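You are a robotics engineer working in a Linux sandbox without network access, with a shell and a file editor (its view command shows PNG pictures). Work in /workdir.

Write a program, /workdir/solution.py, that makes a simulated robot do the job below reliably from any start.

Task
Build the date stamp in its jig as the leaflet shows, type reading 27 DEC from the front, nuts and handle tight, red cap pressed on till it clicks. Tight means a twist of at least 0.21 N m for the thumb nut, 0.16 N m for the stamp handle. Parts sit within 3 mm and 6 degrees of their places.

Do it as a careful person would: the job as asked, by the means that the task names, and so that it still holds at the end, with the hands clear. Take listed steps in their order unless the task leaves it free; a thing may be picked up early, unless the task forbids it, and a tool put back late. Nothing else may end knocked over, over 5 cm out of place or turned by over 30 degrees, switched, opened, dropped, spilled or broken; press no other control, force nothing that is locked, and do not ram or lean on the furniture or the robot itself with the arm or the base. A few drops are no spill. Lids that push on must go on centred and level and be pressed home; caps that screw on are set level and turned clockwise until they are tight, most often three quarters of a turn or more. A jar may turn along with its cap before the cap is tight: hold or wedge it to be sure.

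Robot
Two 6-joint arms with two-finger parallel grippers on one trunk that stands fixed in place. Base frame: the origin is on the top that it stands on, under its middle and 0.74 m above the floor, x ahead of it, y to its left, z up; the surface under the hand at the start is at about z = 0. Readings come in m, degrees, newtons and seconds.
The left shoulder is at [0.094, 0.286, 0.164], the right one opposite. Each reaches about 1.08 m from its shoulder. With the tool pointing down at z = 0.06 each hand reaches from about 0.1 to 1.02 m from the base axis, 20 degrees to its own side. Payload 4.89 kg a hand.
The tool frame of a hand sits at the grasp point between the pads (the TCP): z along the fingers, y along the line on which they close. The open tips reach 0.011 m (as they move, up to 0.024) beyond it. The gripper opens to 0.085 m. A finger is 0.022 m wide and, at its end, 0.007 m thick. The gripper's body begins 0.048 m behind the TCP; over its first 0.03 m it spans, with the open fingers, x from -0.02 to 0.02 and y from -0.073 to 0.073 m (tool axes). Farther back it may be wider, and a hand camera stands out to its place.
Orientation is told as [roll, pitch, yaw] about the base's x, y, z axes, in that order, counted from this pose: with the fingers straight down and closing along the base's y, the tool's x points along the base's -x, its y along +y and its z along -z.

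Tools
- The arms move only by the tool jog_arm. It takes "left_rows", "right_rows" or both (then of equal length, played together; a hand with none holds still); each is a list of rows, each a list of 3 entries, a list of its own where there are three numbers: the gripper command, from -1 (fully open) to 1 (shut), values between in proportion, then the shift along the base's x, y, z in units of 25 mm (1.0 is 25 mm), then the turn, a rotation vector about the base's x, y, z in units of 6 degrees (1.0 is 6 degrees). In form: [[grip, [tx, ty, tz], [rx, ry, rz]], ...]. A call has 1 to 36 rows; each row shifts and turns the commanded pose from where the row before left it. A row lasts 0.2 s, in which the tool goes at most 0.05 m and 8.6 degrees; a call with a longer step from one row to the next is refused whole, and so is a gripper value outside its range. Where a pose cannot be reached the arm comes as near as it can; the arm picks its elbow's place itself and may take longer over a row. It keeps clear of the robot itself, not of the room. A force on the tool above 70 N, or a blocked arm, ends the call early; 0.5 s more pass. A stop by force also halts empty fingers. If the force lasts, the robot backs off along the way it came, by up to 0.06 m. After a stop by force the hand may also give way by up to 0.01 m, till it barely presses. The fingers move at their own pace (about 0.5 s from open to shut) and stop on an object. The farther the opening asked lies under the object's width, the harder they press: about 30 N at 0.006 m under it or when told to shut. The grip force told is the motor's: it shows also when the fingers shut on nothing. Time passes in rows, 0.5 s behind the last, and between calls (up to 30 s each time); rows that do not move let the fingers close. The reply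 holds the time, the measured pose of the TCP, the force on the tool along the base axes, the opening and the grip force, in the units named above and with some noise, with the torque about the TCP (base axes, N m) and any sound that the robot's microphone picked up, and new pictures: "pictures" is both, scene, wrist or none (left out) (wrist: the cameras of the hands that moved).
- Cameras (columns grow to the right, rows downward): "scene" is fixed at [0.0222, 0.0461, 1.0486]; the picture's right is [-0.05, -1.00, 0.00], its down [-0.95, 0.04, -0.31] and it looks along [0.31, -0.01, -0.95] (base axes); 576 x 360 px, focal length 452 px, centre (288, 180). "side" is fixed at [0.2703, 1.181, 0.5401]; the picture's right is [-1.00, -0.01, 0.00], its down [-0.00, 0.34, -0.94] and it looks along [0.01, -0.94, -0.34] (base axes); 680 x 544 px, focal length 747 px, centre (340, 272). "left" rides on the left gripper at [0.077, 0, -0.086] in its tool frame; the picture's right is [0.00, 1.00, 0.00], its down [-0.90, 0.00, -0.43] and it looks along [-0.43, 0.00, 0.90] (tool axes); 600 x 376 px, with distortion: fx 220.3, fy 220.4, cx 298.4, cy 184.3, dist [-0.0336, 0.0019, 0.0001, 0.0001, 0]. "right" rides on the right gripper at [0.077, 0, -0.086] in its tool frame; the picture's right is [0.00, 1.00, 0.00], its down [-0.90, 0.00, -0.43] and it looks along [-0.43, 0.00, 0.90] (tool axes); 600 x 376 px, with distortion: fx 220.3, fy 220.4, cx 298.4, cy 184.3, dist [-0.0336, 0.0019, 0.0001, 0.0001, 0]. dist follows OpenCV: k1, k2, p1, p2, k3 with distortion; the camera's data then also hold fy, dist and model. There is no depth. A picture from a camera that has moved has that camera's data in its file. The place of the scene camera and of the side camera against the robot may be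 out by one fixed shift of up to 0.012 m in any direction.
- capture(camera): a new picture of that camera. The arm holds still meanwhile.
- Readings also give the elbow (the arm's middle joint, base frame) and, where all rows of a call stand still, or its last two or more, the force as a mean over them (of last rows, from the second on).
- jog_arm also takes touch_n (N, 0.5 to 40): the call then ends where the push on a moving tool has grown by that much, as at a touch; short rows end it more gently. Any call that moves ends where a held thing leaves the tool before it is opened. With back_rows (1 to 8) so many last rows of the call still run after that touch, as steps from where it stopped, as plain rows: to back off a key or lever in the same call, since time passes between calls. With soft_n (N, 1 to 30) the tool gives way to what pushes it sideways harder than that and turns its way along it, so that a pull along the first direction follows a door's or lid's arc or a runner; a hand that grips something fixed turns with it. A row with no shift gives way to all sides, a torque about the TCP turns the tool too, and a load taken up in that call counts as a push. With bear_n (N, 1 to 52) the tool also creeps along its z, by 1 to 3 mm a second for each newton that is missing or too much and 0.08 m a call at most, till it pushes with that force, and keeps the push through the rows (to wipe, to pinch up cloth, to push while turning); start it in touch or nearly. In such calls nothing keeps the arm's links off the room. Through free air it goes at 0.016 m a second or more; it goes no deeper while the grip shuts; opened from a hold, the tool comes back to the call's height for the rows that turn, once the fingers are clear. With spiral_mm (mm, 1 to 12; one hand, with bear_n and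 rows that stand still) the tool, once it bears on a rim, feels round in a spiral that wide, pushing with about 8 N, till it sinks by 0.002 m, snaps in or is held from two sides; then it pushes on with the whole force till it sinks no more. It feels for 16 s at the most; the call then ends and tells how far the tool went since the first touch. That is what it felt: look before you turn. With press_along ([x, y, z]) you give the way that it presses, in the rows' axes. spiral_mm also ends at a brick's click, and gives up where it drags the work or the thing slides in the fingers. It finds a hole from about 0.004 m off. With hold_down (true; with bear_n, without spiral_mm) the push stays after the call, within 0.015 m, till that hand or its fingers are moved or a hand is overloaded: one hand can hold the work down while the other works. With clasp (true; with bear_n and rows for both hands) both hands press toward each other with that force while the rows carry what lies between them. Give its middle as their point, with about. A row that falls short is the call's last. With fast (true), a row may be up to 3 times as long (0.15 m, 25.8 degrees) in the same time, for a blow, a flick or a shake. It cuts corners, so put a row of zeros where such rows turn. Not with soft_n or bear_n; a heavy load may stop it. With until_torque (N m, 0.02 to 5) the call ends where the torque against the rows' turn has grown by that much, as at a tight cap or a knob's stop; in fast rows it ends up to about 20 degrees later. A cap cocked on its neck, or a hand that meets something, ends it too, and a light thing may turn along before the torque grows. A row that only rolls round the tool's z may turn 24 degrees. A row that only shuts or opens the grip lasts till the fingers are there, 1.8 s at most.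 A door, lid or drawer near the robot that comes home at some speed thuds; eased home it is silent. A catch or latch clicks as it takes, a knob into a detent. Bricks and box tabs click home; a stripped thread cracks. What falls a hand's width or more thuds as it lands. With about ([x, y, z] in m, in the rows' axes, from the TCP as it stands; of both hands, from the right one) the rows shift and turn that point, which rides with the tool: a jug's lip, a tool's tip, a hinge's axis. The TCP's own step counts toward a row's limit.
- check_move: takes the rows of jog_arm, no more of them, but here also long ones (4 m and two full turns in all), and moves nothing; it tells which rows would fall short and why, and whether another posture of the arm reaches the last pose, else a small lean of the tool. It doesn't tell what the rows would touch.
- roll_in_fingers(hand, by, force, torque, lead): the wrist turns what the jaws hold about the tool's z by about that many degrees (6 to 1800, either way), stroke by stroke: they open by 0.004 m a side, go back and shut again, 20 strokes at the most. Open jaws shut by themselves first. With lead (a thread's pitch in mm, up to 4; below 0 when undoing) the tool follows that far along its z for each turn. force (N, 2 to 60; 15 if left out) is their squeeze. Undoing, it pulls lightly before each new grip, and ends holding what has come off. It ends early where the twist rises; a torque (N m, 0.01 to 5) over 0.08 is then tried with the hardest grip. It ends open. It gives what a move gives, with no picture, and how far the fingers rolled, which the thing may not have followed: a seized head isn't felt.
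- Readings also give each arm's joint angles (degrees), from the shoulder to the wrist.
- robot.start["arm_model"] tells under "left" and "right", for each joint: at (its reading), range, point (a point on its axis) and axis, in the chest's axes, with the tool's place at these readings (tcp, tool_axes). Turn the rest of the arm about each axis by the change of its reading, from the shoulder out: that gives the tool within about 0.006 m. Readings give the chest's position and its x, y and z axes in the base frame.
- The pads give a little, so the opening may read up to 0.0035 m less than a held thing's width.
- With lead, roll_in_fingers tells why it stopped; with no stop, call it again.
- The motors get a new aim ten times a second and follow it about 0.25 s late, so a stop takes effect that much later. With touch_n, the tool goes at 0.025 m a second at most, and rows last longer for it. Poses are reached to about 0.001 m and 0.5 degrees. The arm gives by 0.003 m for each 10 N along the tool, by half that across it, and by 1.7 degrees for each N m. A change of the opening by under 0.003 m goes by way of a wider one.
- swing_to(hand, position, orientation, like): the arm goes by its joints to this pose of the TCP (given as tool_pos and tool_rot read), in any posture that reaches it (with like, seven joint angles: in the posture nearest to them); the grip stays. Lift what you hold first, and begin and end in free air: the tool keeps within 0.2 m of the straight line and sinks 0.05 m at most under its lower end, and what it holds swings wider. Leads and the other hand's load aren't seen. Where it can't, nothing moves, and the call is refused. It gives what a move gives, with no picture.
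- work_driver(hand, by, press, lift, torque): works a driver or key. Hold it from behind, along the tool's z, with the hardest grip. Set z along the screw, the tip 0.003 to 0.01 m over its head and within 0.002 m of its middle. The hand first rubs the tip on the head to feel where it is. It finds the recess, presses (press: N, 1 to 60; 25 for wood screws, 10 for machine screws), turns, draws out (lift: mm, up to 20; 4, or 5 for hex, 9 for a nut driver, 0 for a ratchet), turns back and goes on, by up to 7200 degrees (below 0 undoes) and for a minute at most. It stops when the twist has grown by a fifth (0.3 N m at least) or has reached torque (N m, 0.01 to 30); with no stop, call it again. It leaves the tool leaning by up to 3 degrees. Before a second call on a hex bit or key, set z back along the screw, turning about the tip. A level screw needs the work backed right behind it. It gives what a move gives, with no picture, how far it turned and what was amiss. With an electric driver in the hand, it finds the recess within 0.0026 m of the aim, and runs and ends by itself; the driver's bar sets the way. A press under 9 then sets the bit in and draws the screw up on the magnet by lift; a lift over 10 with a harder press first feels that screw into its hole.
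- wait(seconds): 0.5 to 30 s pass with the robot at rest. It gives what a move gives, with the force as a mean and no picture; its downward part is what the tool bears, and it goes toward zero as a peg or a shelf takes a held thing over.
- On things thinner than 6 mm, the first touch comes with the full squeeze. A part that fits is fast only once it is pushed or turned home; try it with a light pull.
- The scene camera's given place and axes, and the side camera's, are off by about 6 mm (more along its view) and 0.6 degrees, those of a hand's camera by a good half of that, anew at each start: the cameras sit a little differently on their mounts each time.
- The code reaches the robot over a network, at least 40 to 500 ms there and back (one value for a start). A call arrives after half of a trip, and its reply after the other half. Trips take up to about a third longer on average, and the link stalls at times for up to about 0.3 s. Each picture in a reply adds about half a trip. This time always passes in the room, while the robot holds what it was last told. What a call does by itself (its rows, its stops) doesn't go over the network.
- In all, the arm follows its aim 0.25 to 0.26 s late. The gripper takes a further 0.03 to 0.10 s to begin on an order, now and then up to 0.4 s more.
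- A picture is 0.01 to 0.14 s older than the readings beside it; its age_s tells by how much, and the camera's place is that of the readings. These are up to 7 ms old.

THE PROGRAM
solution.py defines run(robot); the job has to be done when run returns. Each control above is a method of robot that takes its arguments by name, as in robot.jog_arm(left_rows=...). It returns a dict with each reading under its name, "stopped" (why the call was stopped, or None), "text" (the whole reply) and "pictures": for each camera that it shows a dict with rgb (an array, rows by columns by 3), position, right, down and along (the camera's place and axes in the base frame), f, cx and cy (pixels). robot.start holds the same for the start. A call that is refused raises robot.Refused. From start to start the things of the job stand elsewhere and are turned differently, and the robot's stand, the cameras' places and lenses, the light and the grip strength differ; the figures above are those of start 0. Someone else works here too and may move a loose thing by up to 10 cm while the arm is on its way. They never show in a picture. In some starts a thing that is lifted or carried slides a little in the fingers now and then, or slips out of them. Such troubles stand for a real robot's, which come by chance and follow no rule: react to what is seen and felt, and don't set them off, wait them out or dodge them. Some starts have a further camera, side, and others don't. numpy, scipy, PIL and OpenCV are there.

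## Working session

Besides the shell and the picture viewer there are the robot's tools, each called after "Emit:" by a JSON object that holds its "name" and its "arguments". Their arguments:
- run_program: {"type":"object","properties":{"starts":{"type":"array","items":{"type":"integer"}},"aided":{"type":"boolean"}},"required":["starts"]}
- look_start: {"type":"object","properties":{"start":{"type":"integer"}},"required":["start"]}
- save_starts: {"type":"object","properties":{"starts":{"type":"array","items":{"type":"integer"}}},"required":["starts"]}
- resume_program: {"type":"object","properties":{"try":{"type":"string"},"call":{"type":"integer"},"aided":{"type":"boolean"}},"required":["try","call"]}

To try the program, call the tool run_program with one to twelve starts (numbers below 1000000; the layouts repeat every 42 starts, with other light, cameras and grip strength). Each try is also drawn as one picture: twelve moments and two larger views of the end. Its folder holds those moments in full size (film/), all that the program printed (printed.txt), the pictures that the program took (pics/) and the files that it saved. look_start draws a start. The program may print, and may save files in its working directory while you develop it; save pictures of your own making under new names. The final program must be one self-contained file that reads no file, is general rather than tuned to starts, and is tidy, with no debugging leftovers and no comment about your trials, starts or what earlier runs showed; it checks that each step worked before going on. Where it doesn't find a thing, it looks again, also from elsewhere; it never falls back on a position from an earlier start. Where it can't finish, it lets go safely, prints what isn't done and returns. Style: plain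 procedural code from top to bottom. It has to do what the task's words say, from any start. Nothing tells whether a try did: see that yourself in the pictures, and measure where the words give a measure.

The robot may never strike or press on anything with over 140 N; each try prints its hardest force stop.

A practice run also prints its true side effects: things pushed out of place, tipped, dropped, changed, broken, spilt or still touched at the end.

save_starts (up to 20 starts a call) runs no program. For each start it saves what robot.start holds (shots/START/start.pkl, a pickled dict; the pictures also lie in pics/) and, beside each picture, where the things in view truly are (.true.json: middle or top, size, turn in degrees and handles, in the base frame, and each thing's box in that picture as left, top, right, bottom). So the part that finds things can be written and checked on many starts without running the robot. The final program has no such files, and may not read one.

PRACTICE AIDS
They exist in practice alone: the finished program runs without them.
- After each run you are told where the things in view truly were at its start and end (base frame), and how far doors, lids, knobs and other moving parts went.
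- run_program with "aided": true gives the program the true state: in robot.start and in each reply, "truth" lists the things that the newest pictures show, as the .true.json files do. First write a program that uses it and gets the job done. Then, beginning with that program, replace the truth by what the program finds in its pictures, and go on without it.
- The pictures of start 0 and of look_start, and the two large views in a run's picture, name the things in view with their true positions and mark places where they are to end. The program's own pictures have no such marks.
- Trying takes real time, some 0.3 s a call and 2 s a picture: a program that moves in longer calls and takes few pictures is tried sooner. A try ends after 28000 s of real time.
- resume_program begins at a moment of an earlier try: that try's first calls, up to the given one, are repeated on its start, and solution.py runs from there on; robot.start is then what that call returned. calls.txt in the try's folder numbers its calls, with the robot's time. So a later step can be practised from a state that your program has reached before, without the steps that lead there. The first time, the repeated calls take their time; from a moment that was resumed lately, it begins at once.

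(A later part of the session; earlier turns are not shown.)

```bash
cd /workdir; cat src/p10_geom.py src/p20_things.py src/p30_arms.py
```

```text
from functools import lru_cache
from itertools import islice, product

import cv2
import numpy as np
from scipy import ndimage
from scipy.linalg import block_diag
from scipy.spatial import cKDTree
from scipy.spatial.transform import Rotation

# ---------------------------------------------------------------------------
# Poses. Lengths are in mm, angles in degrees, poses are 4 x 4 matrices.
# ---------------------------------------------------------------------------

UP = np.array([0.0, 0.0, 1.0])


def unit(v):
    v = np.asarray(v, float)
    return v / (np.linalg.norm(v, axis=-1, keepdims=True) + 1e-12)


def pose(place=(0, 0, 0), turn=(0, 0, 0)):
    """The pose at a place, turned by a rotation vector."""
    T = np.eye(4)
    T[:3, :3] = cv2.Rodrigues(np.radians(np.asarray(turn, float)))[0]
    T[:3, 3] = place
    return T


def pose_from_axes(place, y, z):
    """The pose with the given z axis and its y axis as near to y as can be."""
    z = unit(z)
    x = unit(np.cross(y, z))
    T = np.eye(4)
    T[:3] = np.column_stack([x, np.cross(z, x), z, place])
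    return T


def inverse(T):
    return np.linalg.inv(T)


def carry(T, points):
    return np.asarray(points, float) @ T[:3, :3].T + T[:3, 3]


def shifted(T, by):
    return pose(by) @ T


def turn_between(A, B):
    """The rotation vector, in base axes, that takes A to B."""
    return Rotation.from_matrix(B[:3, :3] @ A[:3, :3].T).as_rotvec(degrees=True)


def angle(a, b):
    return np.degrees(np.arccos(np.clip(unit(a) @ unit(b), -1, 1)))


def heading(degrees):
    return np.array([np.cos(np.radians(degrees)), np.sin(np.radians(degrees)), 0.0])


# ---------------------------------------------------------------------------
# Shapes: convex pieces, and the edges by which a camera sees them.
# ---------------------------------------------------------------------------

def ring(radius, z, sides=36, x=0.0, y=0.0):
    a = (np.arange(sides) + 0.5) * 2 * np.pi / sides
    return np.column_stack([x + radius * np.cos(a), y + radius * np.sin(a), np.full(sides, z)])


def oblong(wide, deep, z, x=0.0, y=0.0):
    return np.array([[x + i * wide / 2, y + j * deep / 2, z] for i, j in ((1, 1), (-1, 1), (-1, -1), (1, -1))])


def piece(lower, upper):
    """The convex piece between two rings of corners, with its edges: ends, the two faces, and whether smooth."""
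    lower_next, upper_next = np.roll(lower, -1, 0), np.roll(upper, -1, 0)
    sides = unit(np.cross(lower_next - lower, upper - lower))
    normals = np.vstack([sides, UP, -UP])
    edges = [edge for i, side in enumerate(sides) for edge in (
        (lower[i], upper[i], side, sides[i - 1], False), (lower[i], lower_next[i], side, -UP, False),
        (upper[i], upper_next[i], side, UP, False))]
    return {"corners": np.vstack([lower, upper]), "normals": normals, "edges": edges,
            "offsets": np.sum(normals * np.vstack([lower, upper[0], lower[0]]), 1)}


def box(wide, deep, z0, z1, x=0.0, y=0.0):
    return piece(oblong(wide, deep, z0, x, y), oblong(wide, deep, z1, x, y))


def lathe(profile, creases=(), sides=36, x=0.0, y=0.0):
    """The pieces of a round body with the given radii and heights. Its edges show only on its outline,
    but for the rims named as creases."""
    rings = [ring(radius, z, sides, x, y) for radius, z in profile]
    faces = [unit(np.cross(np.roll(a, -1, 0) - a, b - a)) for a, b in zip(rings, rings[1:])]
    faces = [np.tile(-UP, (sides, 1))] + faces + [np.tile(UP, (sides, 1))]
    edges = [(r[i - 1], r[i], faces[k][i - 1], faces[k + 1][i - 1], k not in creases)
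             for k, r in enumerate(rings) for i in range(sides)]
    pieces = []
    for a, b, face in zip(rings, rings[1:], faces[1:]):
        if b[0, 2] > a[0, 2]:
            edges += [(a[i], b[i], face[i], face[i - 1], True) for i in range(sides)]
            pieces.append(dict(piece(a, b), edges=[]))
    pieces[0]["edges"] = edges
    return pieces


def opening(corners, normal=UP):
    """The edges of a hole in a flat face."""
    return [(a, b, normal, normal, False) for a, b in zip(corners, np.roll(corners, -1, 0))]


def shape(pieces, holes=(), spacing=1.5):
    """Pieces, with points spread along all their edges."""
    rows = []
    for a, b, n1, n2, smooth in [e for p in pieces for e in p["edges"]] + [e for h in holes for e in h]:
        count = max(1, int(np.linalg.norm(b - a) / spacing))
        share = np.linalg.norm(b - a) / count / spacing
        rows += [[*(a + (b - a) * (k + 0.5) / count), *unit(b - a), *n1, *n2, smooth, share] for k in range(count)]
    rows = np.array(rows)
    corners = np.vstack([p["corners"] for p in pieces])
    middle = (corners.min(0) + corners.max(0)) / 2
    return {"pieces": pieces, "corners": corners, "middle": middle,
            "radius": np.linalg.norm(corners - middle, axis=1).max(),
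            "points": rows[:, :3], "along": rows[:, 3:6], "face1": rows[:, 6:9], "face2": rows[:, 9:12],
            "smooth": rows[:, 12] > 0, "share": rows[:, 13]}


def hidden(pieces, points, eye, skin_depth=0.15):
    """Which points have one of the pieces between them and the eye."""
    result = np.zeros(len(points), bool)
    for p in pieces:
        outside = points @ p["normals"].T - p["offsets"] + skin_depth
        closing = (points - eye) @ p["normals"].T
        reach = outside / np.where(np.abs(closing) < 1e-9, 1e-9, closing)
        enter = np.where(closing > -1e-9, reach, 0.0).max(1)
        leave = np.where(closing <= -1e-9, reach, 1.0).min(1)
        result |= enter < leave
    return result


def distance_to(form, T, points):
    """How far the points lie outside a shape at the pose T (below zero: inside)."""
    local = carry(inverse(T), points)
    if "cloud" in form:
        return form["cloud"].query(local)[0] - 5
    return np.min([(local @ p["normals"].T - p["offsets"]).max(1) for p in form["pieces"]], 0)


# ---------------------------------------------------------------------------
# The things of the job. Each has its origin under its middle, with z up; for
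# the stamp's parts x is the way that the type reads and y points to the back.
# ---------------------------------------------------------------------------

TYPE = {"2": -53.0, "7": -29.0, "D": 5.0, "E": 29.0, "C": 53.0}    # the pockets along the frame
POSTS = (-82.0, 82.0)
FRAME_TOP = 34.0

SHAPES = {
    "block": shape([box(14, 18, 0, 20.5), box(20, 24, 20, 40)], spacing=1.2),
    "plate": shape([box(190, 28, 0, 8)] + lathe([(4, 7), (4, 21)], sides=12),
                   [opening(ring(3.5, 8, 12, x=x)) for x in POSTS], spacing=2.5),
    "nut": shape(lathe([(7.3, 0), (7.3, 5.7), (13.8, 5.7), (13.8, 15)], creases=(0, 2, 3)),
                 [opening(ring(3.1, 15, 12)), opening(ring(3.1, 0, 12), -UP)]),
    "handle": shape(lathe([(10.6, 0), (10.6, 14.5), (9.3, 24), (10, 34), (16.8, 46.5), (16.8, 64.5), (16, 66),
                           (4.7, 66), (4.7, 72.6)], creases=(0, 1, 8), sides=28)),
    "cap": shape(lathe([(15.7, 0), (15.7, 11.7), (13.9, 14), (9, 15)], creases=(0,)),
                 [opening(ring(5.5, 0, 16), -UP)]),
    "jig": shape([box(240, 84, 0, 28)], spacing=4),
    "frame": shape([box(190, 44, 25, FRAME_TOP)] + [p for x in POSTS for p in lathe([(3, 33), (3, 76)], sides=12, x=x)],
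                   spacing=2.5),
    "case": shape([box(160, 110, 0, 26)], spacing=4),
    "board": shape([box(230, 120, 0, 8), box(8, 48, 7, 21, -55, 30), box(8, 48, 7, 21, 55, 30)]
                   + lathe([(3, 7), (3, 21)], sides=8, x=30, y=-30), spacing=4),
    "leaflet": shape([piece(oblong(420, 193, 0), oblong(420, 4, 265))], spacing=12),
}
PARTS = {"handle": 1, "cap": 1, "nut": 2, "plate": 1, "block": 8}    # how many there are of each
ROUND = ("nut", "handle", "cap")
CORES = {"block": (0, 0, 28), "plate": (0, 0, 10.5), "nut": (0, 0, 9.5), "handle": (0, 0, 53), "cap": (0, 0, 7.5)}    # their bulk


def thing(kind, T, form=None):
    return {"kind": kind, "pose": T, "shape": form or SHAPES[kind], "sign": None, "fitted": False}


def middle_of(item):
    return carry(item["pose"], item["shape"]["middle"])


def all_of(job, kind):
    return [item for item in job["things"] if item["kind"] == kind]


def others(job, *these):
    return [item for item in job["things"] if not any(item is one for one in these)]


def gaps(things, points, floor=0.0, limit=90.0):
    """How far each point is from the floor and from the nearest thing, up to a limit."""
    gap = np.minimum(points[:, 2] - floor, limit)
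    for item in things:
        near = np.linalg.norm(points - middle_of(item), axis=1) < item["shape"]["radius"] + limit
        if near.any():
            gap[near] = np.minimum(gap[near], distance_to(item["shape"], item["pose"], points[near]))
    return gap


# ---------------------------------------------------------------------------
# The arms: what they reach, what they would touch, and how they are moved.
# ---------------------------------------------------------------------------

SIDES = {"left": 1, "right": -1}
DOWN = np.diag([-1.0, 1.0, -1.0, 1.0])    # the tool with its fingers straight down
IDLE_WIDTH = 46.0
FREE_AIR = 12.0                           # the room kept round hand and load on the way
LEEWAY = 8.0                              # how much nearer to the wall the arm may go for a part in a corner


class Stuck(Exception):
    """The job cannot go on."""


class Lost(Exception):
    """A part is not where it was, or has left the fingers."""


def tool_at(place, yaw=0.0, pitch=0.0):
    return pose(place, UP * yaw) @ pose(turn=(0, pitch, 0)) @ DOWN


def parking(hand):
    return tool_at({"left": (380, 440, 330), "right": (390, -350, 350)}[hand])


def other_hand(hand):
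    return "right" if hand == "left" else "left"


def tool(job, hand):
    """The measured pose of a hand's tool."""
    turn = Rotation.from_euler("xyz", job["reading"][hand + "_tool_rot"], degrees=True)
    return pose(1000 * np.array(job["reading"][hand + "_tool_pos"]), turn.as_rotvec(degrees=True)) @ DOWN


def jaw_width(job, hand):
    return 1000 * job["reading"][hand + "_gripper_width"]


def tip_reach(width):
    """How far the finger tips stand beyond the tool's origin."""
    return np.sqrt(57 ** 2 - (width / 2 - 6.4) ** 2) - 32.9


def finger_boxes(width):
    """Boxes round pads, knuckles and palm in the tool frame, each as two opposite corners."""
    half, tip = width / 2, tip_reach(width)
    boxes = [((-20, -38, -100), (20, 38, -48))]
    for side in (-1, 1):
        boxes += [((-11, side * half, tip - 10), (11, side * (half + 8.5), tip)),
                  ((-11, side * half, tip - 42), (11, side * (half + 13), tip - 10)),
                  ((-15, side * half, tip - 56), (15, side * (half + 31), tip - 42)),
                  ((-19, side * 10, -92), (19, side * max(half + 31, 62), tip - 56))]
    return [np.sort(corners, 0) for corners in boxes]


def skin(low, high, step):
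    """Points all over the faces of a box."""
    ticks = [np.linspace(a, b, int(np.ceil((b - a) / step)) + 1) for a, b in zip(low, high)]
    points = np.stack(np.meshgrid(*ticks), -1).reshape(-1, 3)
    return points[((points == low) | (points == high)).any(1)]


@lru_cache
def hand_cloud(width):
    """Points all over the hand in the tool frame, and the extra room that each needs."""
    clouds = [(skin(low, high, 5.6), 0.0) if high[0] < 12 else (skin(low, high, 14), 4.0)
              for low, high in finger_boxes(width)]
    clouds += [(ring(38, z, 12), 8.0) for z in range(-100, -243, -20)]
    clouds += [(skin((-57, -20, -120), (-30, 20, -83), 20), 8.0), (skin((62, -20, -118), (100, 20, -75), 20), 8.0)]
    return np.vstack([points for points, _ in clouds]), np.concatenate([[extra] * len(p) for p, extra in clouds])


def wrist(job, hand, place, z):
    """The wrist's centre, the heading of the arm's plane and the last axis but one."""
    centre = place - 242 * z
    x, y, _ = centre - job["shoulder"][hand]
    pan = np.degrees(np.arctan2(y, x) + SIDES[hand] * np.arcsin(134 / max(np.hypot(x, y), 134)))
    return centre, pan, unit(np.cross(z, heading(pan + 90)))


def posture(job, hand, T):
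    """Where the links are with the tool at T, how far the elbow is bent and the wrist is rolled."""
    shoulder = job["shoulder"][hand]
    centre, pan, axis = wrist(job, hand, T[:3, 3], T[:3, 2])
    ahead, inward = heading(pan), heading(pan - 90 * SIDES[hand])
    bend_point = centre - 100 * axis
    forearm_end = bend_point - 134 * inward
    span = np.linalg.norm(forearm_end - shoulder)
    rise = np.arctan2(forearm_end[2] - shoulder[2], (forearm_end - shoulder) @ ahead)
    rise += np.arccos(np.clip((span ** 2 + 425 ** 2 - 392 ** 2) / (2 * 425 * span), -1, 1))
    elbow = shoulder + 425 * (np.cos(rise) * ahead + np.sin(rise) * UP)
    return {"pan": pan, "offset": np.hypot(*(centre - shoulder)[:2]),
            "bend": np.degrees(np.arccos(np.clip((span ** 2 - 425 ** 2 - 392 ** 2) / (2 * 425 * 392), -1, 1))),
            "roll": np.degrees(np.arctan2(np.cross(axis, T[:3, 0]) @ T[:3, 2], -axis @ T[:3, 0])),
            "chain": np.array([shoulder * (1, 1, 0), shoulder, shoulder + 138 * inward, elbow + 138 * inward,
                               elbow, forearm_end, bend_point, centre])}


def distance_to_link(points, a, b):
    share = np.clip((points - a) @ (b - a) / ((b - a) @ (b - a)), 0, 1)
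    return np.linalg.norm(points - a - share[:, None] * (b - a), axis=1).min()


def along_links(chain, count=5):
    return np.linspace(chain[:-1], chain[1:], count).reshape(-1, 3)


def in_reach(job, hand, T):
    """Whether the arm can hold the tool at T without meeting itself, the mast, the parked arm or a wall."""
    arm = posture(job, hand, T)
    chain = arm["chain"]
    if arm["offset"] < 145 or abs(arm["pan"]) > 160 or not 15 < arm["bend"] < 156 or abs(arm["roll"]) > 168:
        return False
    points = carry(T, hand_cloud(IDLE_WIDTH)[0][::5])
    if min(points[:, 1].min() - 20, chain[2:, 1].min() - 80) + job["leeway"] < job["table"]["right"]:
        return False
    if max(points[:, 0].max() + 20, chain[:, 0].max() + 75) > job["table"]["back"] or chain[:, 2].max() > 630:
        return False
    mast, parked = (np.zeros(3), 1000 * UP), job["parked"][other_hand(hand)]
    return (distance_to_link(chain[4:], *mast) > 115 and distance_to_link(points, *mast) > 80
            and parked.query(along_links(chain[4:]))[0].min() > 150 and parked.query(points[::2])[0].min() > 105
            and all(distance_to_link(points, chain[k], chain[k + 1]) > least
                    for k, least in ((0, 102), (1, 92), (2, 92), (4, 55))))


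def room(job, hand, poses, width, things, load=None):
    """The least room round hand, arm and load at any of the poses; below zero where out of reach."""
    if not all(in_reach(job, hand, T) for T in poses):
        return -np.inf
    cloud, extra = hand_cloud(round(width))
    if load is not None:
        cloud, extra = np.vstack([cloud, load]), np.concatenate([extra, np.zeros(len(load))])
    least = np.inf
    for T in poses:
        links = along_links(posture(job, hand, T)["chain"][4:])
        points = np.vstack([carry(T, cloud), links]) + 2 * UP
        least = min(least, (gaps(things, points) - np.concatenate([extra, np.full(len(links), 62)])).min())
    return least


def line(A, B, step=40.0):
    """Poses on the straight way from A to B."""
    shift, turn = B[:3, 3] - A[:3, 3], turn_between(A, B)
    count = int(max(1, np.ceil(np.linalg.norm(shift) / step), np.ceil(np.linalg.norm(turn) / 8)))
    return [pose(A[:3, 3] + shift * s, turn * s) @ shifted(A, -A[:3, 3]) for s in np.arange(1, count + 1) / count]


def sweep(job, hand, A, B):
    """Poses from A to B on which the wrist rolls evenly, and so keeps within its range."""
    rolls = [posture(job, hand, T)["roll"] for T in (A, B)]
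    for count in range(len(line(A, B)), 90):
        poses = []
        for s in np.arange(1, count + 1) / count:
            place, z = (1 - s) * A[:3, 3] + s * B[:3, 3], unit((1 - s) * A[:3, 2] + s * B[:3, 2])
            ahead = carry(pose(turn=-z * ((1 - s) * rolls[0] + s * rolls[1])), wrist(job, hand, place, z)[2])
            poses.append(pose_from_axes(place, np.cross(ahead, z), z))
        if all(np.linalg.norm(turn_between(P, Q)) < 8.4 for P, Q in zip([A] + poses, poses)):
            return poses
    return line(A, B)


def rows_for(job, hand, poses):
    grip = float(np.clip(1 - job["width"][hand] / 42.5, -1, 1))
    return [[grip, ((B[:3, 3] - A[:3, 3]) / 25).tolist(), (turn_between(A, B) / 6).tolist()]
            for A, B in zip([tool(job, hand)] + poses, poses)]


def follow_load(job, hand):
    """Keeps track of what a hand holds."""
    item = job["held"][hand]
    if item is not None:
        item["pose"] = tool(job, hand) @ item["in_hand"]
        if jaw_width(job, hand) < item["width"] - 6:
            job["held"][hand] = None
            raise Lost(f"the {item['kind']} slipped out of the fingers")


def move(job, hand, poses, **options):
    """Leads the tool through the poses. Tells whether it got to the last."""
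    rows = rows_for(job, hand, poses)
    for first in range(0, len(rows), 36):
        job["reading"] = job["robot"].jog_arm(**{hand + "_rows": rows[first:first + 36]}, **options)
        job["heard"] += str(job["reading"].get("heard"))
        follow_load(job, hand)
        if job["reading"]["stopped"] or "out of reach" in job["reading"]["text"]:
            return False
    return True


def move_to(job, hand, goal, step=20.0, **options):
    return move(job, hand, line(tool(job, hand), goal, step), **options)


def move_by(job, hand, shift, step=20.0, **options):
    return move_to(job, hand, shifted(tool(job, hand), shift), step, **options)


def set_jaws(job, hand, width):
    job["width"][hand] = width
    move(job, hand, [tool(job, hand)])


def backed(T, by):
    """The tool drawn back along its fingers."""
    return T @ pose((0, 0, -by))


def settle(job, hand, goal, within):
    """Comes at the goal from behind, again and again, till the tool lands on it."""
    for _ in range(7):
        here = tool(job, hand)
        miss = carry(inverse(goal), here[:3, 3])
        if np.hypot(*miss[:2]) < within and abs(miss[2]) < 2 and np.linalg.norm(turn_between(here, goal)) < within + 0.2:
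            return
        move(job, hand, line(here, backed(goal, 6)) + [backed(goal, 3), goal])


def lifted(T, height):
    return shifted(T, UP * max(0.0, height - T[2, 3]))


def detours(job, hand, start, goal):
    """Lists of corners that may lead to the goal, the plainest first."""
    if np.linalg.norm(goal[:2, 3] - start[:2, 3]) < 150:
        yield [goal]
    for height in (115, 150, 200, 260, 320):
        yield [lifted(start, height), lifted(goal, height), goal]
    chance = job["chance"]
    for _ in range(120):
        ends = []
        for T in (start, goal):
            outward = unit((T[:3, 3] - job["shoulder"][hand]) * (1, 1, 0)) + (0.5, 0, 0)
            ends.append(shifted(T, UP * chance.uniform(10, 160) + outward * chance.uniform(0, 70)))
        place = (ends[0][:3, 3] + ends[1][:3, 3]) / 2 + chance.uniform((0, -80, 0), (160, 80, 120))
        via = lifted(tool_at(place, chance.uniform(-90, 90)), 130)
        yield [ends[0], via, ends[1], goal] if chance.random() < 0.6 else [ends[0], ends[1], goal]


def allowed(job, hand, poses):
    """Asks the robot whether it can follow the poses."""
    some = poses[::-1][::-(-len(poses) // 36)][::-1]
    try:
        return "fall short" not in job["robot"].check_move(**{hand + "_rows": rows_for(job, hand, some)})["text"]
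    except job["robot"].Refused:
        return False


def route_to(job, hand, goal, beyond=()):
    """Poses that lead through free air to the goal, from where the arm can go on beyond; or None."""
    start, held = tool(job, hand), job["held"][hand]
    things = others(job, held)
    load = None if held is None else carry(held["in_hand"], held["shape"]["points"][::3])
    width = jaw_width(job, hand)
    at_start, at_goal = (room(job, hand, [T], width, things, load) for T in (start, goal))
    if at_goal < FREE_AIR / 2:
        return None
    leaving, refusals = np.clip(2, at_start - 5, at_start - 1), 0
    for corners in detours(job, hand, start, goal):
        route = []
        for A, B in zip([start] + corners, corners):
            if np.allclose(A, B):
                continue
            leg = sweep(job, hand, A, B)
            needed = min(FREE_AIR, at_goal - 1 if B is goal else np.inf, leaving if not route else np.inf)
            between = [P for Q, R in zip([A] + leg, leg) for P in line(Q, R, 20)]
            if room(job, hand, between, width, things, load) < needed:
                break
            route += leg + [B]
        else:
            if allowed(job, hand, route + [goal] + list(beyond)):
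                return route or [goal]
            refusals += 1
            if refusals == 4:
                break
    return None


def travel(job, hand, goal, beyond=()):
    """Takes a hand to the goal, with the other one out of its way. Tells whether it got there."""
    for idle in SIDES:
        if idle != hand and np.linalg.norm(tool(job, idle)[:3, 3] - parking(idle)[:3, 3]) > 15:
            park(job, idle)
    route = route_to(job, hand, goal, beyond)
    return route is not None and move(job, hand, route)


def park(job, hand):
    for _ in range(3):
        route = route_to(job, hand, parking(hand))
        if route is not None and move(job, hand, route):
            return
        move_by(job, hand, 30 * UP)
    raise Stuck(f"the {hand} arm finds no way back")


def clear_the_view(job):
    """Draws both hands back and up from where they start, and on to their parking places."""
    drawn_back = {hand: shifted(lifted(tool(job, hand), 305), (-35, 0, 5)) for hand in SIDES}
    for goals, width in ((drawn_back, 85.0), ({hand: parking(hand) for hand in SIDES}, IDLE_WIDTH)):
        job["width"] = dict.fromkeys(SIDES, width)
        ways = {hand: line(tool(job, hand), goals[hand]) for hand in SIDES}
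        count = max(len(way) for way in ways.values())
        job["reading"] = job["robot"].jog_arm(**{
            hand + "_rows": rows_for(job, hand, way + way[-1:] * (count - len(way))) for hand, way in ways.items()})


def new_job(robot):
    job = {"robot": robot, "reading": robot.start, "things": [], "held": dict.fromkeys(SIDES),
           "table": {"left": np.inf, "right": -np.inf, "back": np.inf},
           "mount": {hand: np.eye(4) for hand in SIDES}, "grey": {}, "barred": [], "leeway": 0, "heard": "",
           "chance": np.random.default_rng(0)}
    job["shoulder"] = {hand: 1000 * np.add(robot.start["chest position"], robot.start["arm_model"][hand]["point"][0])
                       for hand in SIDES}
    chains = {hand: np.vstack([posture(job, hand, parking(hand))["chain"], parking(hand)[:3, 3]]) for hand in SIDES}
    job["parked"] = {hand: cKDTree(along_links(chain, 12)) for hand, chain in chains.items()}
    return job
```

```bash
cd /workdir; cat src/p40_views.py src/p50_fit.py src/p55_signs.py src/p57_lie.py
```

```text
# ---------------------------------------------------------------------------
# Pictures from the hands' cameras.
# ---------------------------------------------------------------------------

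def view_of(job, hand, picture):
    """A picture with its camera's data, and the mask of what the fingers leave free."""
    view = {"hand": hand, "rgb": picture["rgb"], "mount": job["mount"],
            "told": pose_from_axes(1000 * np.array(picture["position"]), picture["down"], picture["along"]),
            "focal": np.array([picture["f"], picture["fy"]]), "centre": np.array([picture["cx"], picture["cy"]]),
            "warp": picture["dist"][:2], "tool": tool(job, hand), "width": jaw_width(job, hand)}
    return dict(view, free=free_of(view, finger_boxes(view["width"])))


def free_of(view, boxes):
    """The mask of what some boxes of the hand leave free."""
    covered = np.zeros(view["rgb"].shape[:2], np.uint8)
    for low, high in boxes:
        points = carry(view["tool"], skin(low, high, 12))
        ahead = carry(inverse(camera(view)), points)
        spots = project(view, points[np.linalg.norm(ahead[:, :2], axis=1) < 2.4 * ahead[:, 2]])
        cv2.fillConvexPoly(covered, cv2.convexHull(np.round(spots).astype(np.int32)), 1)
    covered[[0, -1]] = covered[:, [0, -1]] = 1
    return cv2.dilate(covered, np.ones((7, 7), np.uint8)) == 0


def take_view(job, hand):
    view = view_of(job, hand, job["robot"].capture(camera=hand)["pictures"][hand])
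    return balance(job, view) if job["grey"] else view


def camera(view):
    return view["told"] @ view["mount"][view["hand"]]


def project(view, points):
    """Where points fall in a picture; those far off to the side or behind fall outside it."""
    C = camera(view)
    local = (np.asarray(points) - C[:3, 3]) @ C[:3, :3]
    rays = local[..., :2] / np.maximum(local[..., 2:], 1e-3)
    square = np.minimum((rays ** 2).sum(-1, keepdims=True), 4.0)
    return np.clip(rays * (1 + view["warp"][0] * square + view["warp"][1] * square ** 2), -9, 9) * view["focal"] \
        + view["centre"]


def sample(image, spots):
    """The picture's values at any array of spots; zero outside."""
    flat = np.asarray(spots, np.float32).reshape(-1, 2)
    padded = np.zeros((-(-len(flat) // 512) * 512 or 512, 2), np.float32)
    padded[:len(flat)] = flat
    values = cv2.remap(image, padded.reshape(-1, 512, 2), None, cv2.INTER_LINEAR)
    return values.reshape(len(padded), -1)[:len(flat)].reshape(np.shape(spots)[:-1] + image.shape[2:])


def in_view(view, spots):
    return sample(view["free"].view(np.uint8), spots) > 0


# Colours as log(red / green) and log(green / blue) against the table's, and how far each may stray.
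COLOURS = {"table": (0.0, 0.0, 0.03, 0.03), "steel": (0.031, -0.03, 0.023, 0.03), "paper": (0.068, 0.03, 0.036, 0.036),
           "cream": (0.12, 0.16, 0.075, 0.085), "wood": (0.31, 0.36, 0.08, 0.12), "brass": (0.31, 1.0, 0.15, 0.42),
           "brown": (0.41, 0.33, 0.085, 0.15), "red": (1.1, 0.1, 0.45, 0.25), "blue": (-0.27, -0.28, 0.13, 0.11),
           "green": (-0.6, 0.27, 0.28, 0.16)}
COLOUR_OF = {"block": "cream", "plate": "steel", "nut": "brass", "handle": "brown", "cap": "red", "jig": "blue",
             "frame": "steel", "case": "wood", "board": "wood", "leaflet": "paper"}


def tints(rgb):
    logs = np.log(rgb + 2.0)
    return logs[..., :2] - logs[..., 1:]


def commonest_colour(pixels, near):
    """The colour of those pixels whose tint gathers round the given one."""
    for spread in (0.06, 0.03):
        alike = pixels[np.abs(tints(pixels) - tints(near)).max(1) < spread]
        if len(alike) > len(pixels) / 10:
            near = np.median(alike, 0)
    return near


def table_pixels(view):
    """What a view shows of the table right in front of the robot."""
    ground = np.stack(np.meshgrid(np.arange(100, 450, 10), np.arange(-480, 481, 10), [0]), -1).reshape(-1, 3)
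    spots = project(view, ground)
    return sample(cv2.GaussianBlur(view["rgb"].astype(np.float32), (0, 0), 1), spots[in_view(view, spots)])


def find_grey(job, views):
    """The table's colour as each camera shows it."""
    for hand in SIDES:
        pixels = np.vstack([table_pixels(view) for view in views if view["hand"] == hand])
        job["grey"][hand] = commonest_colour(pixels, np.median(pixels, 0))


def balance(job, view):
    """Adds the picture's colours as they compare with the table's."""
    soft = cv2.GaussianBlur(view["rgb"].astype(np.float32), (0, 0), 0.7)
    grey = commonest_colour(table_pixels(view), job["grey"][view["hand"]])
    view["tint"] = tints(soft) - tints(grey)
    red, green, blue = np.moveaxis(soft * (100 / job["grey"][view["hand"]]), 2, 0)
    view["tone"] = np.dstack([(red + green + blue) / 3, 1.5 * (red - green), 1.5 * (green - blue)])
    return view


def likeness(tint, colour):
    """From 0 to 1, how well tints agree with a colour."""
    a, b, stray_a, stray_b = COLOURS[colour]
    return 1 / (1 + (((tint[..., 0] - a) / stray_a) ** 2 + ((tint[..., 1] - b) / stray_b) ** 2) ** 2)


def table_grid(job, z, step):
    """Points over the table at the height z: rows along x, columns along y."""
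    table = job["table"]
    x = np.arange(40, min(table["back"], 900), step)
    y = np.arange(max(table["right"], -900), min(table["left"], 900), step)
    return np.stack(np.meshgrid(x, y, [z], indexing="ij"), -1)[:, :, 0].astype(np.float32)


def votes(views, points, colours, blur=1.0):
    """For each colour, the share of the views that show it at the points."""
    sums, count = np.zeros(points.shape[:-1] + (len(colours),), np.float32), np.full(points.shape[:-1], 0.3)
    for view in views:
        spots = project(view, points)
        seen = in_view(view, spots)
        count += seen
        for k, colour in enumerate(colours):
            sums[..., k] += seen * sample(cv2.GaussianBlur(likeness(view["tint"], colour), (0, 0), blur), spots)
    return np.moveaxis(sums / count[..., None], -1, 0)


# ---------------------------------------------------------------------------
# Fitting a shape's edges to pictures.
# ---------------------------------------------------------------------------

def in_the_way(view, things, place, radius):
    """Those things that may hide something of that radius at a place."""
    eye = camera(view)[:3, 3]
    return [item for item in things if item["shape"]["pieces"]
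            and distance_to_link(middle_of(item)[None], eye, place) < item["shape"]["radius"] + radius]


def seen_edges(view, form, T, screens):
    """A shape's edge points that a view shows: their places, their spots in the picture, the way across
    each edge there (outward, on the outline), their lengths in pixels, and which are on the outline."""
    eye = camera(view)[:3, 3]
    local_eye = carry(inverse(T), eye)
    rays = unit(local_eye - form["points"])
    facing1, facing2 = (rays * form["face1"]).sum(1), (rays * form["face2"]).sum(1)
    outline = np.minimum(facing1, facing2) < 0.08
    index = np.flatnonzero((np.maximum(facing1, facing2) > 0.08) & (outline | ~form["smooth"]))
    index = index[~hidden(form["pieces"], form["points"][index], local_eye)]
    for item in screens:
        into = inverse(item["pose"])
        points = carry(into @ T, form["points"][index])
        index = index[~hidden(item["shape"]["pieces"], points, carry(into, eye), 1.2)]
    offsets = np.stack([0 * form["along"], form["along"] / 2, (form["face1"] + form["face2"]) / 2])[:, index]
    places = carry(T, form["points"][index] + offsets)
    spots, further, outer = project(view, places)
    across = unit(further - spots)[:, ::-1] * (1, -1)
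    across *= np.where((across * (outer - spots)).sum(1, keepdims=True) < 0, -1, 1)
    keep = in_view(view, spots)
    length = 2 * np.linalg.norm(further - spots, axis=1) * form["share"][index]
    return places[0][keep], spots[keep], across[keep], length[keep], outline[index][keep]


def tone_and_colour(view, colour):
    """The picture's tones, and its likeness to a colour, spread a little as colours fade toward an edge.
    The brown handle has a brass foot."""
    if view.get("colour") != colour:
        alike = [likeness(view["tint"], one) for one in ((colour, "brass") if colour == "brown" else (colour,))]
        view["colour"], view["layers"] = colour, np.dstack([view["tone"], cv2.dilate(np.max(alike, 0), None)])
    return view["layers"]


def support(view, colour, spots, across, outline, span):
    """From 0 to about 1, how well the picture bears out an edge at each spot."""
    outer, inner = (sample(tone_and_colour(view, colour), spots + side * span * across) for side in (1, -1))
    contrast = np.sqrt(((outer[..., :3] - inner[..., :3]) ** 2).sum(-1))
    contrast /= contrast + 12
    return np.where(outline, 0.7 * contrast + 0.45 * inner[..., 3] - 0.2 * outer[..., 3], 1.3 * contrast - 0.25)


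def judge(views, item, things):
    """The evidence for a thing at its pose, the mean support that its edges find, and their length."""
    total = length = 0.0
    for view in views:
        screens = in_the_way(view, things, middle_of(item), item["shape"]["radius"])
        _, spots, across, lengths, outline = seen_edges(view, item["shape"], item["pose"], screens)
        if outline.any():
            lengths = lengths * (outline | (cKDTree(spots[outline]).query(spots)[0] > 2.5))
        total += lengths @ support(view, COLOUR_OF[item["kind"]], spots, across, outline, 1.3)
        length += lengths.sum()
    return {"evidence": total - 0.4 * length, "support": total / (length + 5), "length": length}


def edge_misses(view, item, things, reach):
    """Looks across each seen edge for the real one. Gives the edge's places, how far off the real one is
    (pixels), how that changes as the place moves, and how sure it is."""
    screens = in_the_way(view, things, middle_of(item), item["shape"]["radius"])
    places, spots, across, lengths, outline = seen_edges(view, item["shape"], item["pose"], screens)
    steps = np.arange(-reach - 1, reach + 1.01, 0.25)
    profile = sample(tone_and_colour(view, COLOUR_OF[item["kind"]]), spots[:, None] + across[:, None] * steps[:, None])
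    change = profile[:, 6:] - profile[:, :-6]
    strength, steps = np.linalg.norm(change[..., :3], axis=2), steps[3:-3]
    peak = (strength[:, 1:-1] >= strength[:, :-2]) & (strength[:, 1:-1] > strength[:, 2:])
    coloured_within = (profile[:, :-6, 3] + 0.6) * np.where(change[..., 3] > 0.25, 0.5, 1)
    merit = peak * np.sqrt(strength[:, 1:-1]) * np.exp(-(steps[1:-1] / reach) ** 2)
    merit *= np.where(outline[:, None], coloured_within[:, 1:-1], 1)
    best, row = merit.argmax(1) + 1, np.arange(len(spots))
    before, at, after = (strength[row, best + k] for k in (-1, 0, 1))
    misses = steps[best] + 0.25 * np.clip((before - after) / (2 * (before - 2 * at + after) - 1e-6), -1, 1)
    slopes = ((project(view, places + 0.1 * np.eye(3)[:, None]) - spots) * across).sum(2).T / 0.1
    weights = np.clip((at - 3) / 15, 0, 1) * (merit.max(1) > 0) * np.sqrt(lengths)
    return places, misses, slopes, weights


def levers(places, slopes, centre):
    """How the misses change with a shift (mm) and a turn (degrees) about a centre."""
    return np.hstack([slopes, np.radians(np.cross(places - centre, slopes))])


def robust_step(J, misses, weights, reach, stiffness, pull):
    """The least-squares step that heeds stray edges little; springs of some stiffness pull toward a guess."""
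    step = np.zeros(J.shape[1])
    for _ in range(6):
        w = weights / (1 + ((misses - J @ step) / (0.3 * reach)) ** 2)
        step = np.linalg.solve(J.T @ (J * w[:, None]) + stiffness, J.T @ (w * misses) + stiffness @ pull)
    return step


def nudged(T, step, centre):
    return pose(centre + step[:3], step[3:]) @ shifted(T, -centre)


LOOSE = np.diag([0.01, 0.01, 0.01, 0.004, 0.004, 0.004])
LEVEL = np.diag([0.01, 0.01, 0.01, 1e6, 1e6, 0.004])
STANDING = np.diag([0.01, 0.01, 1e6, 1e6, 1e6, 0.004])
FIRM = np.diag([8.0, 8.0, 1e6, 1e6, 1e6, 8.0])


def refine(views, item, things, stiffness=LOOSE, reaches=(4, 3, 2, 1.5, 1.5)):
    """The thing, moved to where its edges meet those in the pictures."""
    guess, item = item, dict(item)
    for reach in reaches:
        found = [edge_misses(view, item, things, reach) for view in views]
        places, misses, slopes, weights = (np.concatenate(column) for column in zip(*found))
        centre = middle_of(item)
        pull = np.concatenate([middle_of(guess) - centre, turn_between(item["pose"], guess["pose"])])
        step = robust_step(levers(places, slopes, centre), misses, weights, reach, stiffness, pull)
        item["pose"] = nudged(item["pose"], step, centre)
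    return dict(item, **judge(views, item, things))


def scan(views, kind, things, place, turns, spans, count=2):
    """The most promising poses for a part with its core near a place, turned in one of the given ways."""
    form = SHAPES[kind]
    shifts = np.stack(np.meshgrid(*[np.linspace(-s, s, 2 * int(np.ceil(s / 2.6)) + 1) for s in spans]), -1).reshape(-1, 3)
    looks = [(view, project(view, place + shifts) - project(view, place),
              in_the_way(view, things, place, 1.3 * form["radius"]),
              np.clip(1.6 * view["focal"][0] / np.linalg.norm(camera(view)[:3, 3] - place), 1.3, 2.5)) for view in views]
    found = []
    for turn in turns:
        T = shifted(turn, place - carry(turn, CORES[kind]))
        sunk = np.maximum(0, -2 - shifts[:, 2] - carry(T, form["corners"])[:, 2].min())
        evidence = -10 * len(views) * sunk
        for view, slides, screens, span in looks:
            _, spots, across, lengths, outline = (a[::2] for a in seen_edges(view, form, T, screens))
            evidence += (support(view, COLOUR_OF[kind], spots + slides[:, None], across, outline, span) - 0.4) @ lengths
        found.append((evidence.max(), shifted(T, shifts[evidence.argmax()])))
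    return [thing(kind, T) for _, T in sorted(found, key=lambda pair: -pair[0])[:count]]


def calibrate(job, views):
    """Finds how the cameras sit on the hands, together with the places of what stands still on the table."""
    standing = [item for item in job["things"] if item["kind"] in ("jig", "frame", "case", "board")]
    hands = list(SIDES)
    mount_spring = np.diag([0.06, 0.06, 0.06, 6.0, 6.0, 6.0])
    stiffness = block_diag(*[mount_spring] * len(hands), *[STANDING] * len(standing))
    for reach in (7, 5, 4, 3, 2, 1.5, 1.5):
        rows, all_misses, all_weights = [], [], []
        for view in views:
            C, first = camera(view), 6 * hands.index(view["hand"])
            for k, item in enumerate(standing, len(hands)):
                places, misses, slopes, weights = edge_misses(view, item, others(job, item), reach)
                J = np.zeros((len(misses), len(stiffness)))
                J[:, 6 * k:6 * k + 6] = levers(places, slopes, middle_of(item))
                J[:, first:first + 6] = -levers(places, slopes, C[:3, 3]) @ block_diag(C[:3, :3], C[:3, :3])
                rows.append(J)
                all_misses.append(misses)
                all_weights.append(weights)
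        pull = np.zeros((len(stiffness) // 6, 6))
        pull[:len(hands)] = [[*-job["mount"][hand][:3, 3], *turn_between(job["mount"][hand], np.eye(4))] for hand in hands]
        steps = robust_step(np.vstack(rows), np.concatenate(all_misses), np.concatenate(all_weights), reach,
                            stiffness, pull.ravel()).reshape(-1, 6)
        for hand, step in zip(hands, steps):
            job["mount"][hand] = job["mount"][hand] @ pose(step[:3], step[3:])
        for item, step in zip(standing, steps[len(hands):]):
            item["pose"] = nudged(item["pose"], step, middle_of(item))
    return np.median(np.abs(np.concatenate(all_misses)))


# ---------------------------------------------------------------------------
# Reading the sign on a type block.
# ---------------------------------------------------------------------------

# The signs as strokes of a pen, in mm from the middle of the block's top.
SIGNS = {
    "1": [[(-4.3, 4.3), (0.1, 6.8), (0.1, -6.5)], [(-4.5, -6.6), (4.6, -6.6)]],
    "2": [[(-4, 4), (-2.6, 6.1), (0, 6.8), (2.6, 6), (3.6, 3.6), (2.4, 1), (-2, -3), (-4, -6.5), (4.4, -6.5)]],
    "5": [[(3.8, 6.5), (-3.2, 6.5), (-3.8, 0.6), (0.6, 1.6), (3.2, 0.4), (4.2, -2.4), (3.2, -5.4), (0, -6.7),
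           (-2.8, -6), (-4.2, -4.4)]],
    "7": [[(-4.3, 6.4), (4.2, 6.4), (1.2, 1.4), (-0.6, -2.6), (-1.4, -6.6)]],
    "C": [[(5.4, 3.8), (3.4, 6), (0, 6.7), (-3.2, 5.8), (-5.4, 3), (-5.8, 0), (-5.4, -3), (-3.2, -5.8), (0, -6.7),
           (3.4, -6), (5.6, -3.6)]],
    "D": [[(-5.2, -6.5), (-5.2, 6.5), (0.6, 6.5), (3.8, 5), (5.6, 2), (5.6, -2), (3.8, -5), (0.6, -6.5), (-5.2, -6.5)]],
    "E": [[(5.4, 6.5), (-4.8, 6.5), (-4.8, -6.5), (5.6, -6.5)], [(-4.8, 0.1), (4.6, 0.1)]],
    "N": [[(-5.2, -6.6), (-5.2, 6.6), (5.2, -6.6), (5.2, 6.6)]],
}
# The faces that bear the sign: the sign's middle, its right and its up, and its size.
SIGN_FACES = [((0, 0, 40), (1, 0, 0), (0, 1, 0), 1.0), ((0, -12, 29.9), (1, 0, 0), (0, 0, 1), 0.97),
              ((0, 12, 29.5), (-1, 0, 0), (0, 0, 1), 0.57)]


@lru_cache
def drawn_sign(sign, size, blur):
    """The sign, dark on light, on 16 x 17 mm at two pixels a mm."""
    canvas = np.full((240, 240), 255, np.uint8)
    strokes = [np.round(119.5 + 10 * size * np.array(stroke) * (1, -1)).astype(np.int32) for stroke in SIGNS[sign]]
    cv2.polylines(canvas, strokes, False, 0, int(24 * size))
    soft = cv2.GaussianBlur(canvas.astype(np.float32), (0, 0), 10 * blur)
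    return cv2.resize(soft, (48, 48), interpolation=cv2.INTER_AREA)[7:41, 8:40]


def sign_matches(views, T, things):
    """How well each sign matches what the pictures show on a block at the pose T."""
    across, up = np.meshgrid(np.arange(-8.75, 8.8, 0.5), np.arange(9.25, -9.3, -0.5))
    matches, total = np.zeros(len(SIGNS)), 0.0
    for view in views:
        eye = camera(view)[:3, 3]
        for middle, right, top, size in SIGN_FACES:
            points = carry(T, middle + across[..., None] * right + up[..., None] * top)
            corners, centre = points[::9, ::7].reshape(-1, 3), carry(T, middle)
            facing = unit(eye - centre) @ T[:3, :3] @ np.cross(right, top)
            if facing < 0.25 or not in_view(view, project(view, corners)).all():
                continue
            if any(hidden(item["shape"]["pieces"], carry(inverse(item["pose"]), corners),
                          carry(inverse(item["pose"]), eye), 1.2).mean() > 0.15
                   for item in in_the_way(view, things, centre, 12)):
                continue
            grain = np.linalg.norm(eye - centre) / view["focal"][0] / np.sqrt(facing)
            face = sample(view["tone"], project(view, points))[..., 0].copy()
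            weight = (size / grain) ** 2
            total += weight
            matches += [weight * cv2.matchTemplate(face, drawn_sign(sign, size, round(4 * grain) / 5 + 0.1),
                                                   cv2.TM_CCOEFF_NORMED).max() for sign in SIGNS]
    return matches / (total + 0.1)


def read_sign(views, item, things):
    """The block with its sign, and with its front toward its -y if the sign is clear.
    For a block that stands, the clearness of the sign counts as evidence."""
    poses = [item["pose"] @ pose(turn=UP * spin) for spin in (0, 90, 180, 270)]
    matches = np.array([sign_matches(views, T, things) for T in poses])
    way, which = np.unravel_index(matches.argmax(), matches.shape)
    if matches.max() < 0.7:
        way = 0
    item = dict(item, pose=poses[way])
    if way % 2:
        item = refine(views, item, things, LEVEL, (3, 2, 1.5))
    bonus = 0.3 * (matches.max() - 0.8) if item["pose"][2, 2] > 0.7 else 0.0
    return dict(item, sign=list(SIGNS)[which], match=matches.max(), matches=dict(zip(SIGNS, matches.max(0))),
                support=item["support"] + bonus, evidence=item["evidence"] + bonus * item["length"])


# ---------------------------------------------------------------------------
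# How a part lies.
# ---------------------------------------------------------------------------

def tipped(tilts, spins=(0,)):
    """Turns that spin a thing about its own axis and tip it over by each tilt, toward so many headings."""
    return [pose(turn=UP * yaw) @ pose(turn=(tilt, 0, 0)) @ pose(turn=UP * spin)
            for tilt, count in tilts for yaw in np.arange(count) * 360 / count for spin in spins]


# The ways in which each part may lie, the likelier ones first.
WAYS_TO_LIE = {
    "block": [tipped([(0, 1)], range(0, 180, 12)),
              tipped([(90, 24)], (0, 90)) + tipped([(180, 1)], range(0, 180, 15)),
              tipped([(25, 6), (50, 10), (70, 12), (115, 12), (150, 6)], (0, 45, 90, 135))],
    "nut": [tipped([(0, 1), (20, 6), (48, 10), (180, 1)]), tipped([(70, 12), (92, 12), (125, 10), (160, 6)])],
    "cap": [tipped([(0, 1), (22, 8), (180, 1)]), tipped([(50, 10), (90, 16), (130, 10), (158, 6)])],
    "handle": [tipped([(0, 1), (12, 8)]), tipped([(30, 12), (55, 20), (82, 30), (98, 30), (125, 20), (180, 1)])],
}
# The support at which a fit needs no rival, and the least that a fit may have from close by and from afar.
GOOD_SUPPORT = {"block": 0.64, "plate": 0.62, "nut": 0.7, "handle": 0.6, "cap": 0.74}
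FAIR_SUPPORT = {"block": 0.52, "plate": 0.6, "nut": 0.58, "handle": 0.5, "cap": 0.58}
LEAST_SUPPORT = 0.46


def above_flat_ground(item, things):
    """How high a part is over its ground; None where the ground is uneven and might prop it up."""
    corners = carry(item["pose"], item["shape"]["corners"])
    rim = corners + 2 * unit((corners - middle_of(item)) * (1, 1, 0))
    rim[:, 2] = corners[:, 2].min() + 6
    heights = gaps(things, rim) - 6
    return heights.mean() if np.ptp(heights) < 1.5 and abs(heights.mean()) < 4.5 else None


def aligned(T, axis, onto, centre):
    """The pose, turned about a centre by the least that brings an axis onto another."""
    return nudged(T, np.concatenate([np.zeros(3), unit(np.cross(axis, onto)) * angle(axis, onto)]), centre)


def doubted(item, things):
    """The fit, counting for less if it floats or is sunk, or is a cap that leans so far that it would topple."""
    points = carry(item["pose"], item["shape"]["points"])
    in_pocket = item["kind"] == "block" and item["pose"][2, 2] > 0.7
    sunk = -gaps([other for other in things if other["shape"]["pieces"] and not in_pocket], points).min()
    toppling = item["kind"] == "cap" and 0.2 < abs(item["pose"][2, 2]) < 0.8
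    doubt = 0.08 * sum([gaps(things, points).min() > 3, sunk > 3.5, sunk > 7, toppling])
    return dict(item, support=item["support"] - doubt, evidence=item["evidence"] - doubt * item["length"])


def levelled(views, item, things):
    """The part set square to the table, if it must be so or if the pictures allow it as well as its tilt."""
    axes = item["pose"][:3, :3].T if item["kind"] == "block" else item["pose"][:3, 2:3].T
    axis = max(np.vstack([axes, -axes]), key=lambda a: a[2])
    if angle(axis, UP) > (60 if item["kind"] in ("block", "cap") else 30):
        return item
    if item["kind"] == "plate" and abs(item["pose"][2, 0]) > np.sin(np.radians(3)):
        return item
    level = refine(views, dict(item, pose=aligned(item["pose"], axis, UP, middle_of(item))), things, LEVEL, (4, 3, 2, 1.5))
    height = above_flat_ground(level, things)
    if height is not None:
        return refine(views, dict(level, pose=shifted(level["pose"], -height * UP)), things, STANDING, (2, 1.5))
    if item["kind"] == "cap" and gaps(things, carry(level["pose"], [(0, 0, 0), (0, 0, 15)])).min() > 2:
        return item
    return level if level["evidence"] > 0.9 * item["evidence"] else item


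def fitted(views, guess, things):
    """The part as the pictures show it, starting from a guess."""
    item = doubted(levelled(views, refine(views, guess, things), things), things)
    return read_sign(views, item, things) if item["kind"] == "block" else item


def turned_over(item):
    core = np.array(CORES[item["kind"]])
    return dict(item, pose=item["pose"] @ pose(core, (180, 0, 0)) @ pose(-core))


def locate(views, kind, things, places, ways, spans):
    """The best fit for a part near some places. Less likely ones are tried while the fit is not good enough."""
    fits = []
    for turns in ways:
        for place in places:
            fits += [fitted(views, guess, things) for guess in scan(views, kind, things, place, turns, spans)]
            fits += [fitted(views, turned_over(fit), things) for fit in fits[-2:] if kind == "nut" and abs(fit["pose"][2, 2]) < 0.6]
            best = max(fits, key=lambda item: item["evidence"])
            if best["support"] > GOOD_SUPPORT[kind]:
                return best
            if best["support"] < LEAST_SUPPORT - 0.05:
                break
    return best
```

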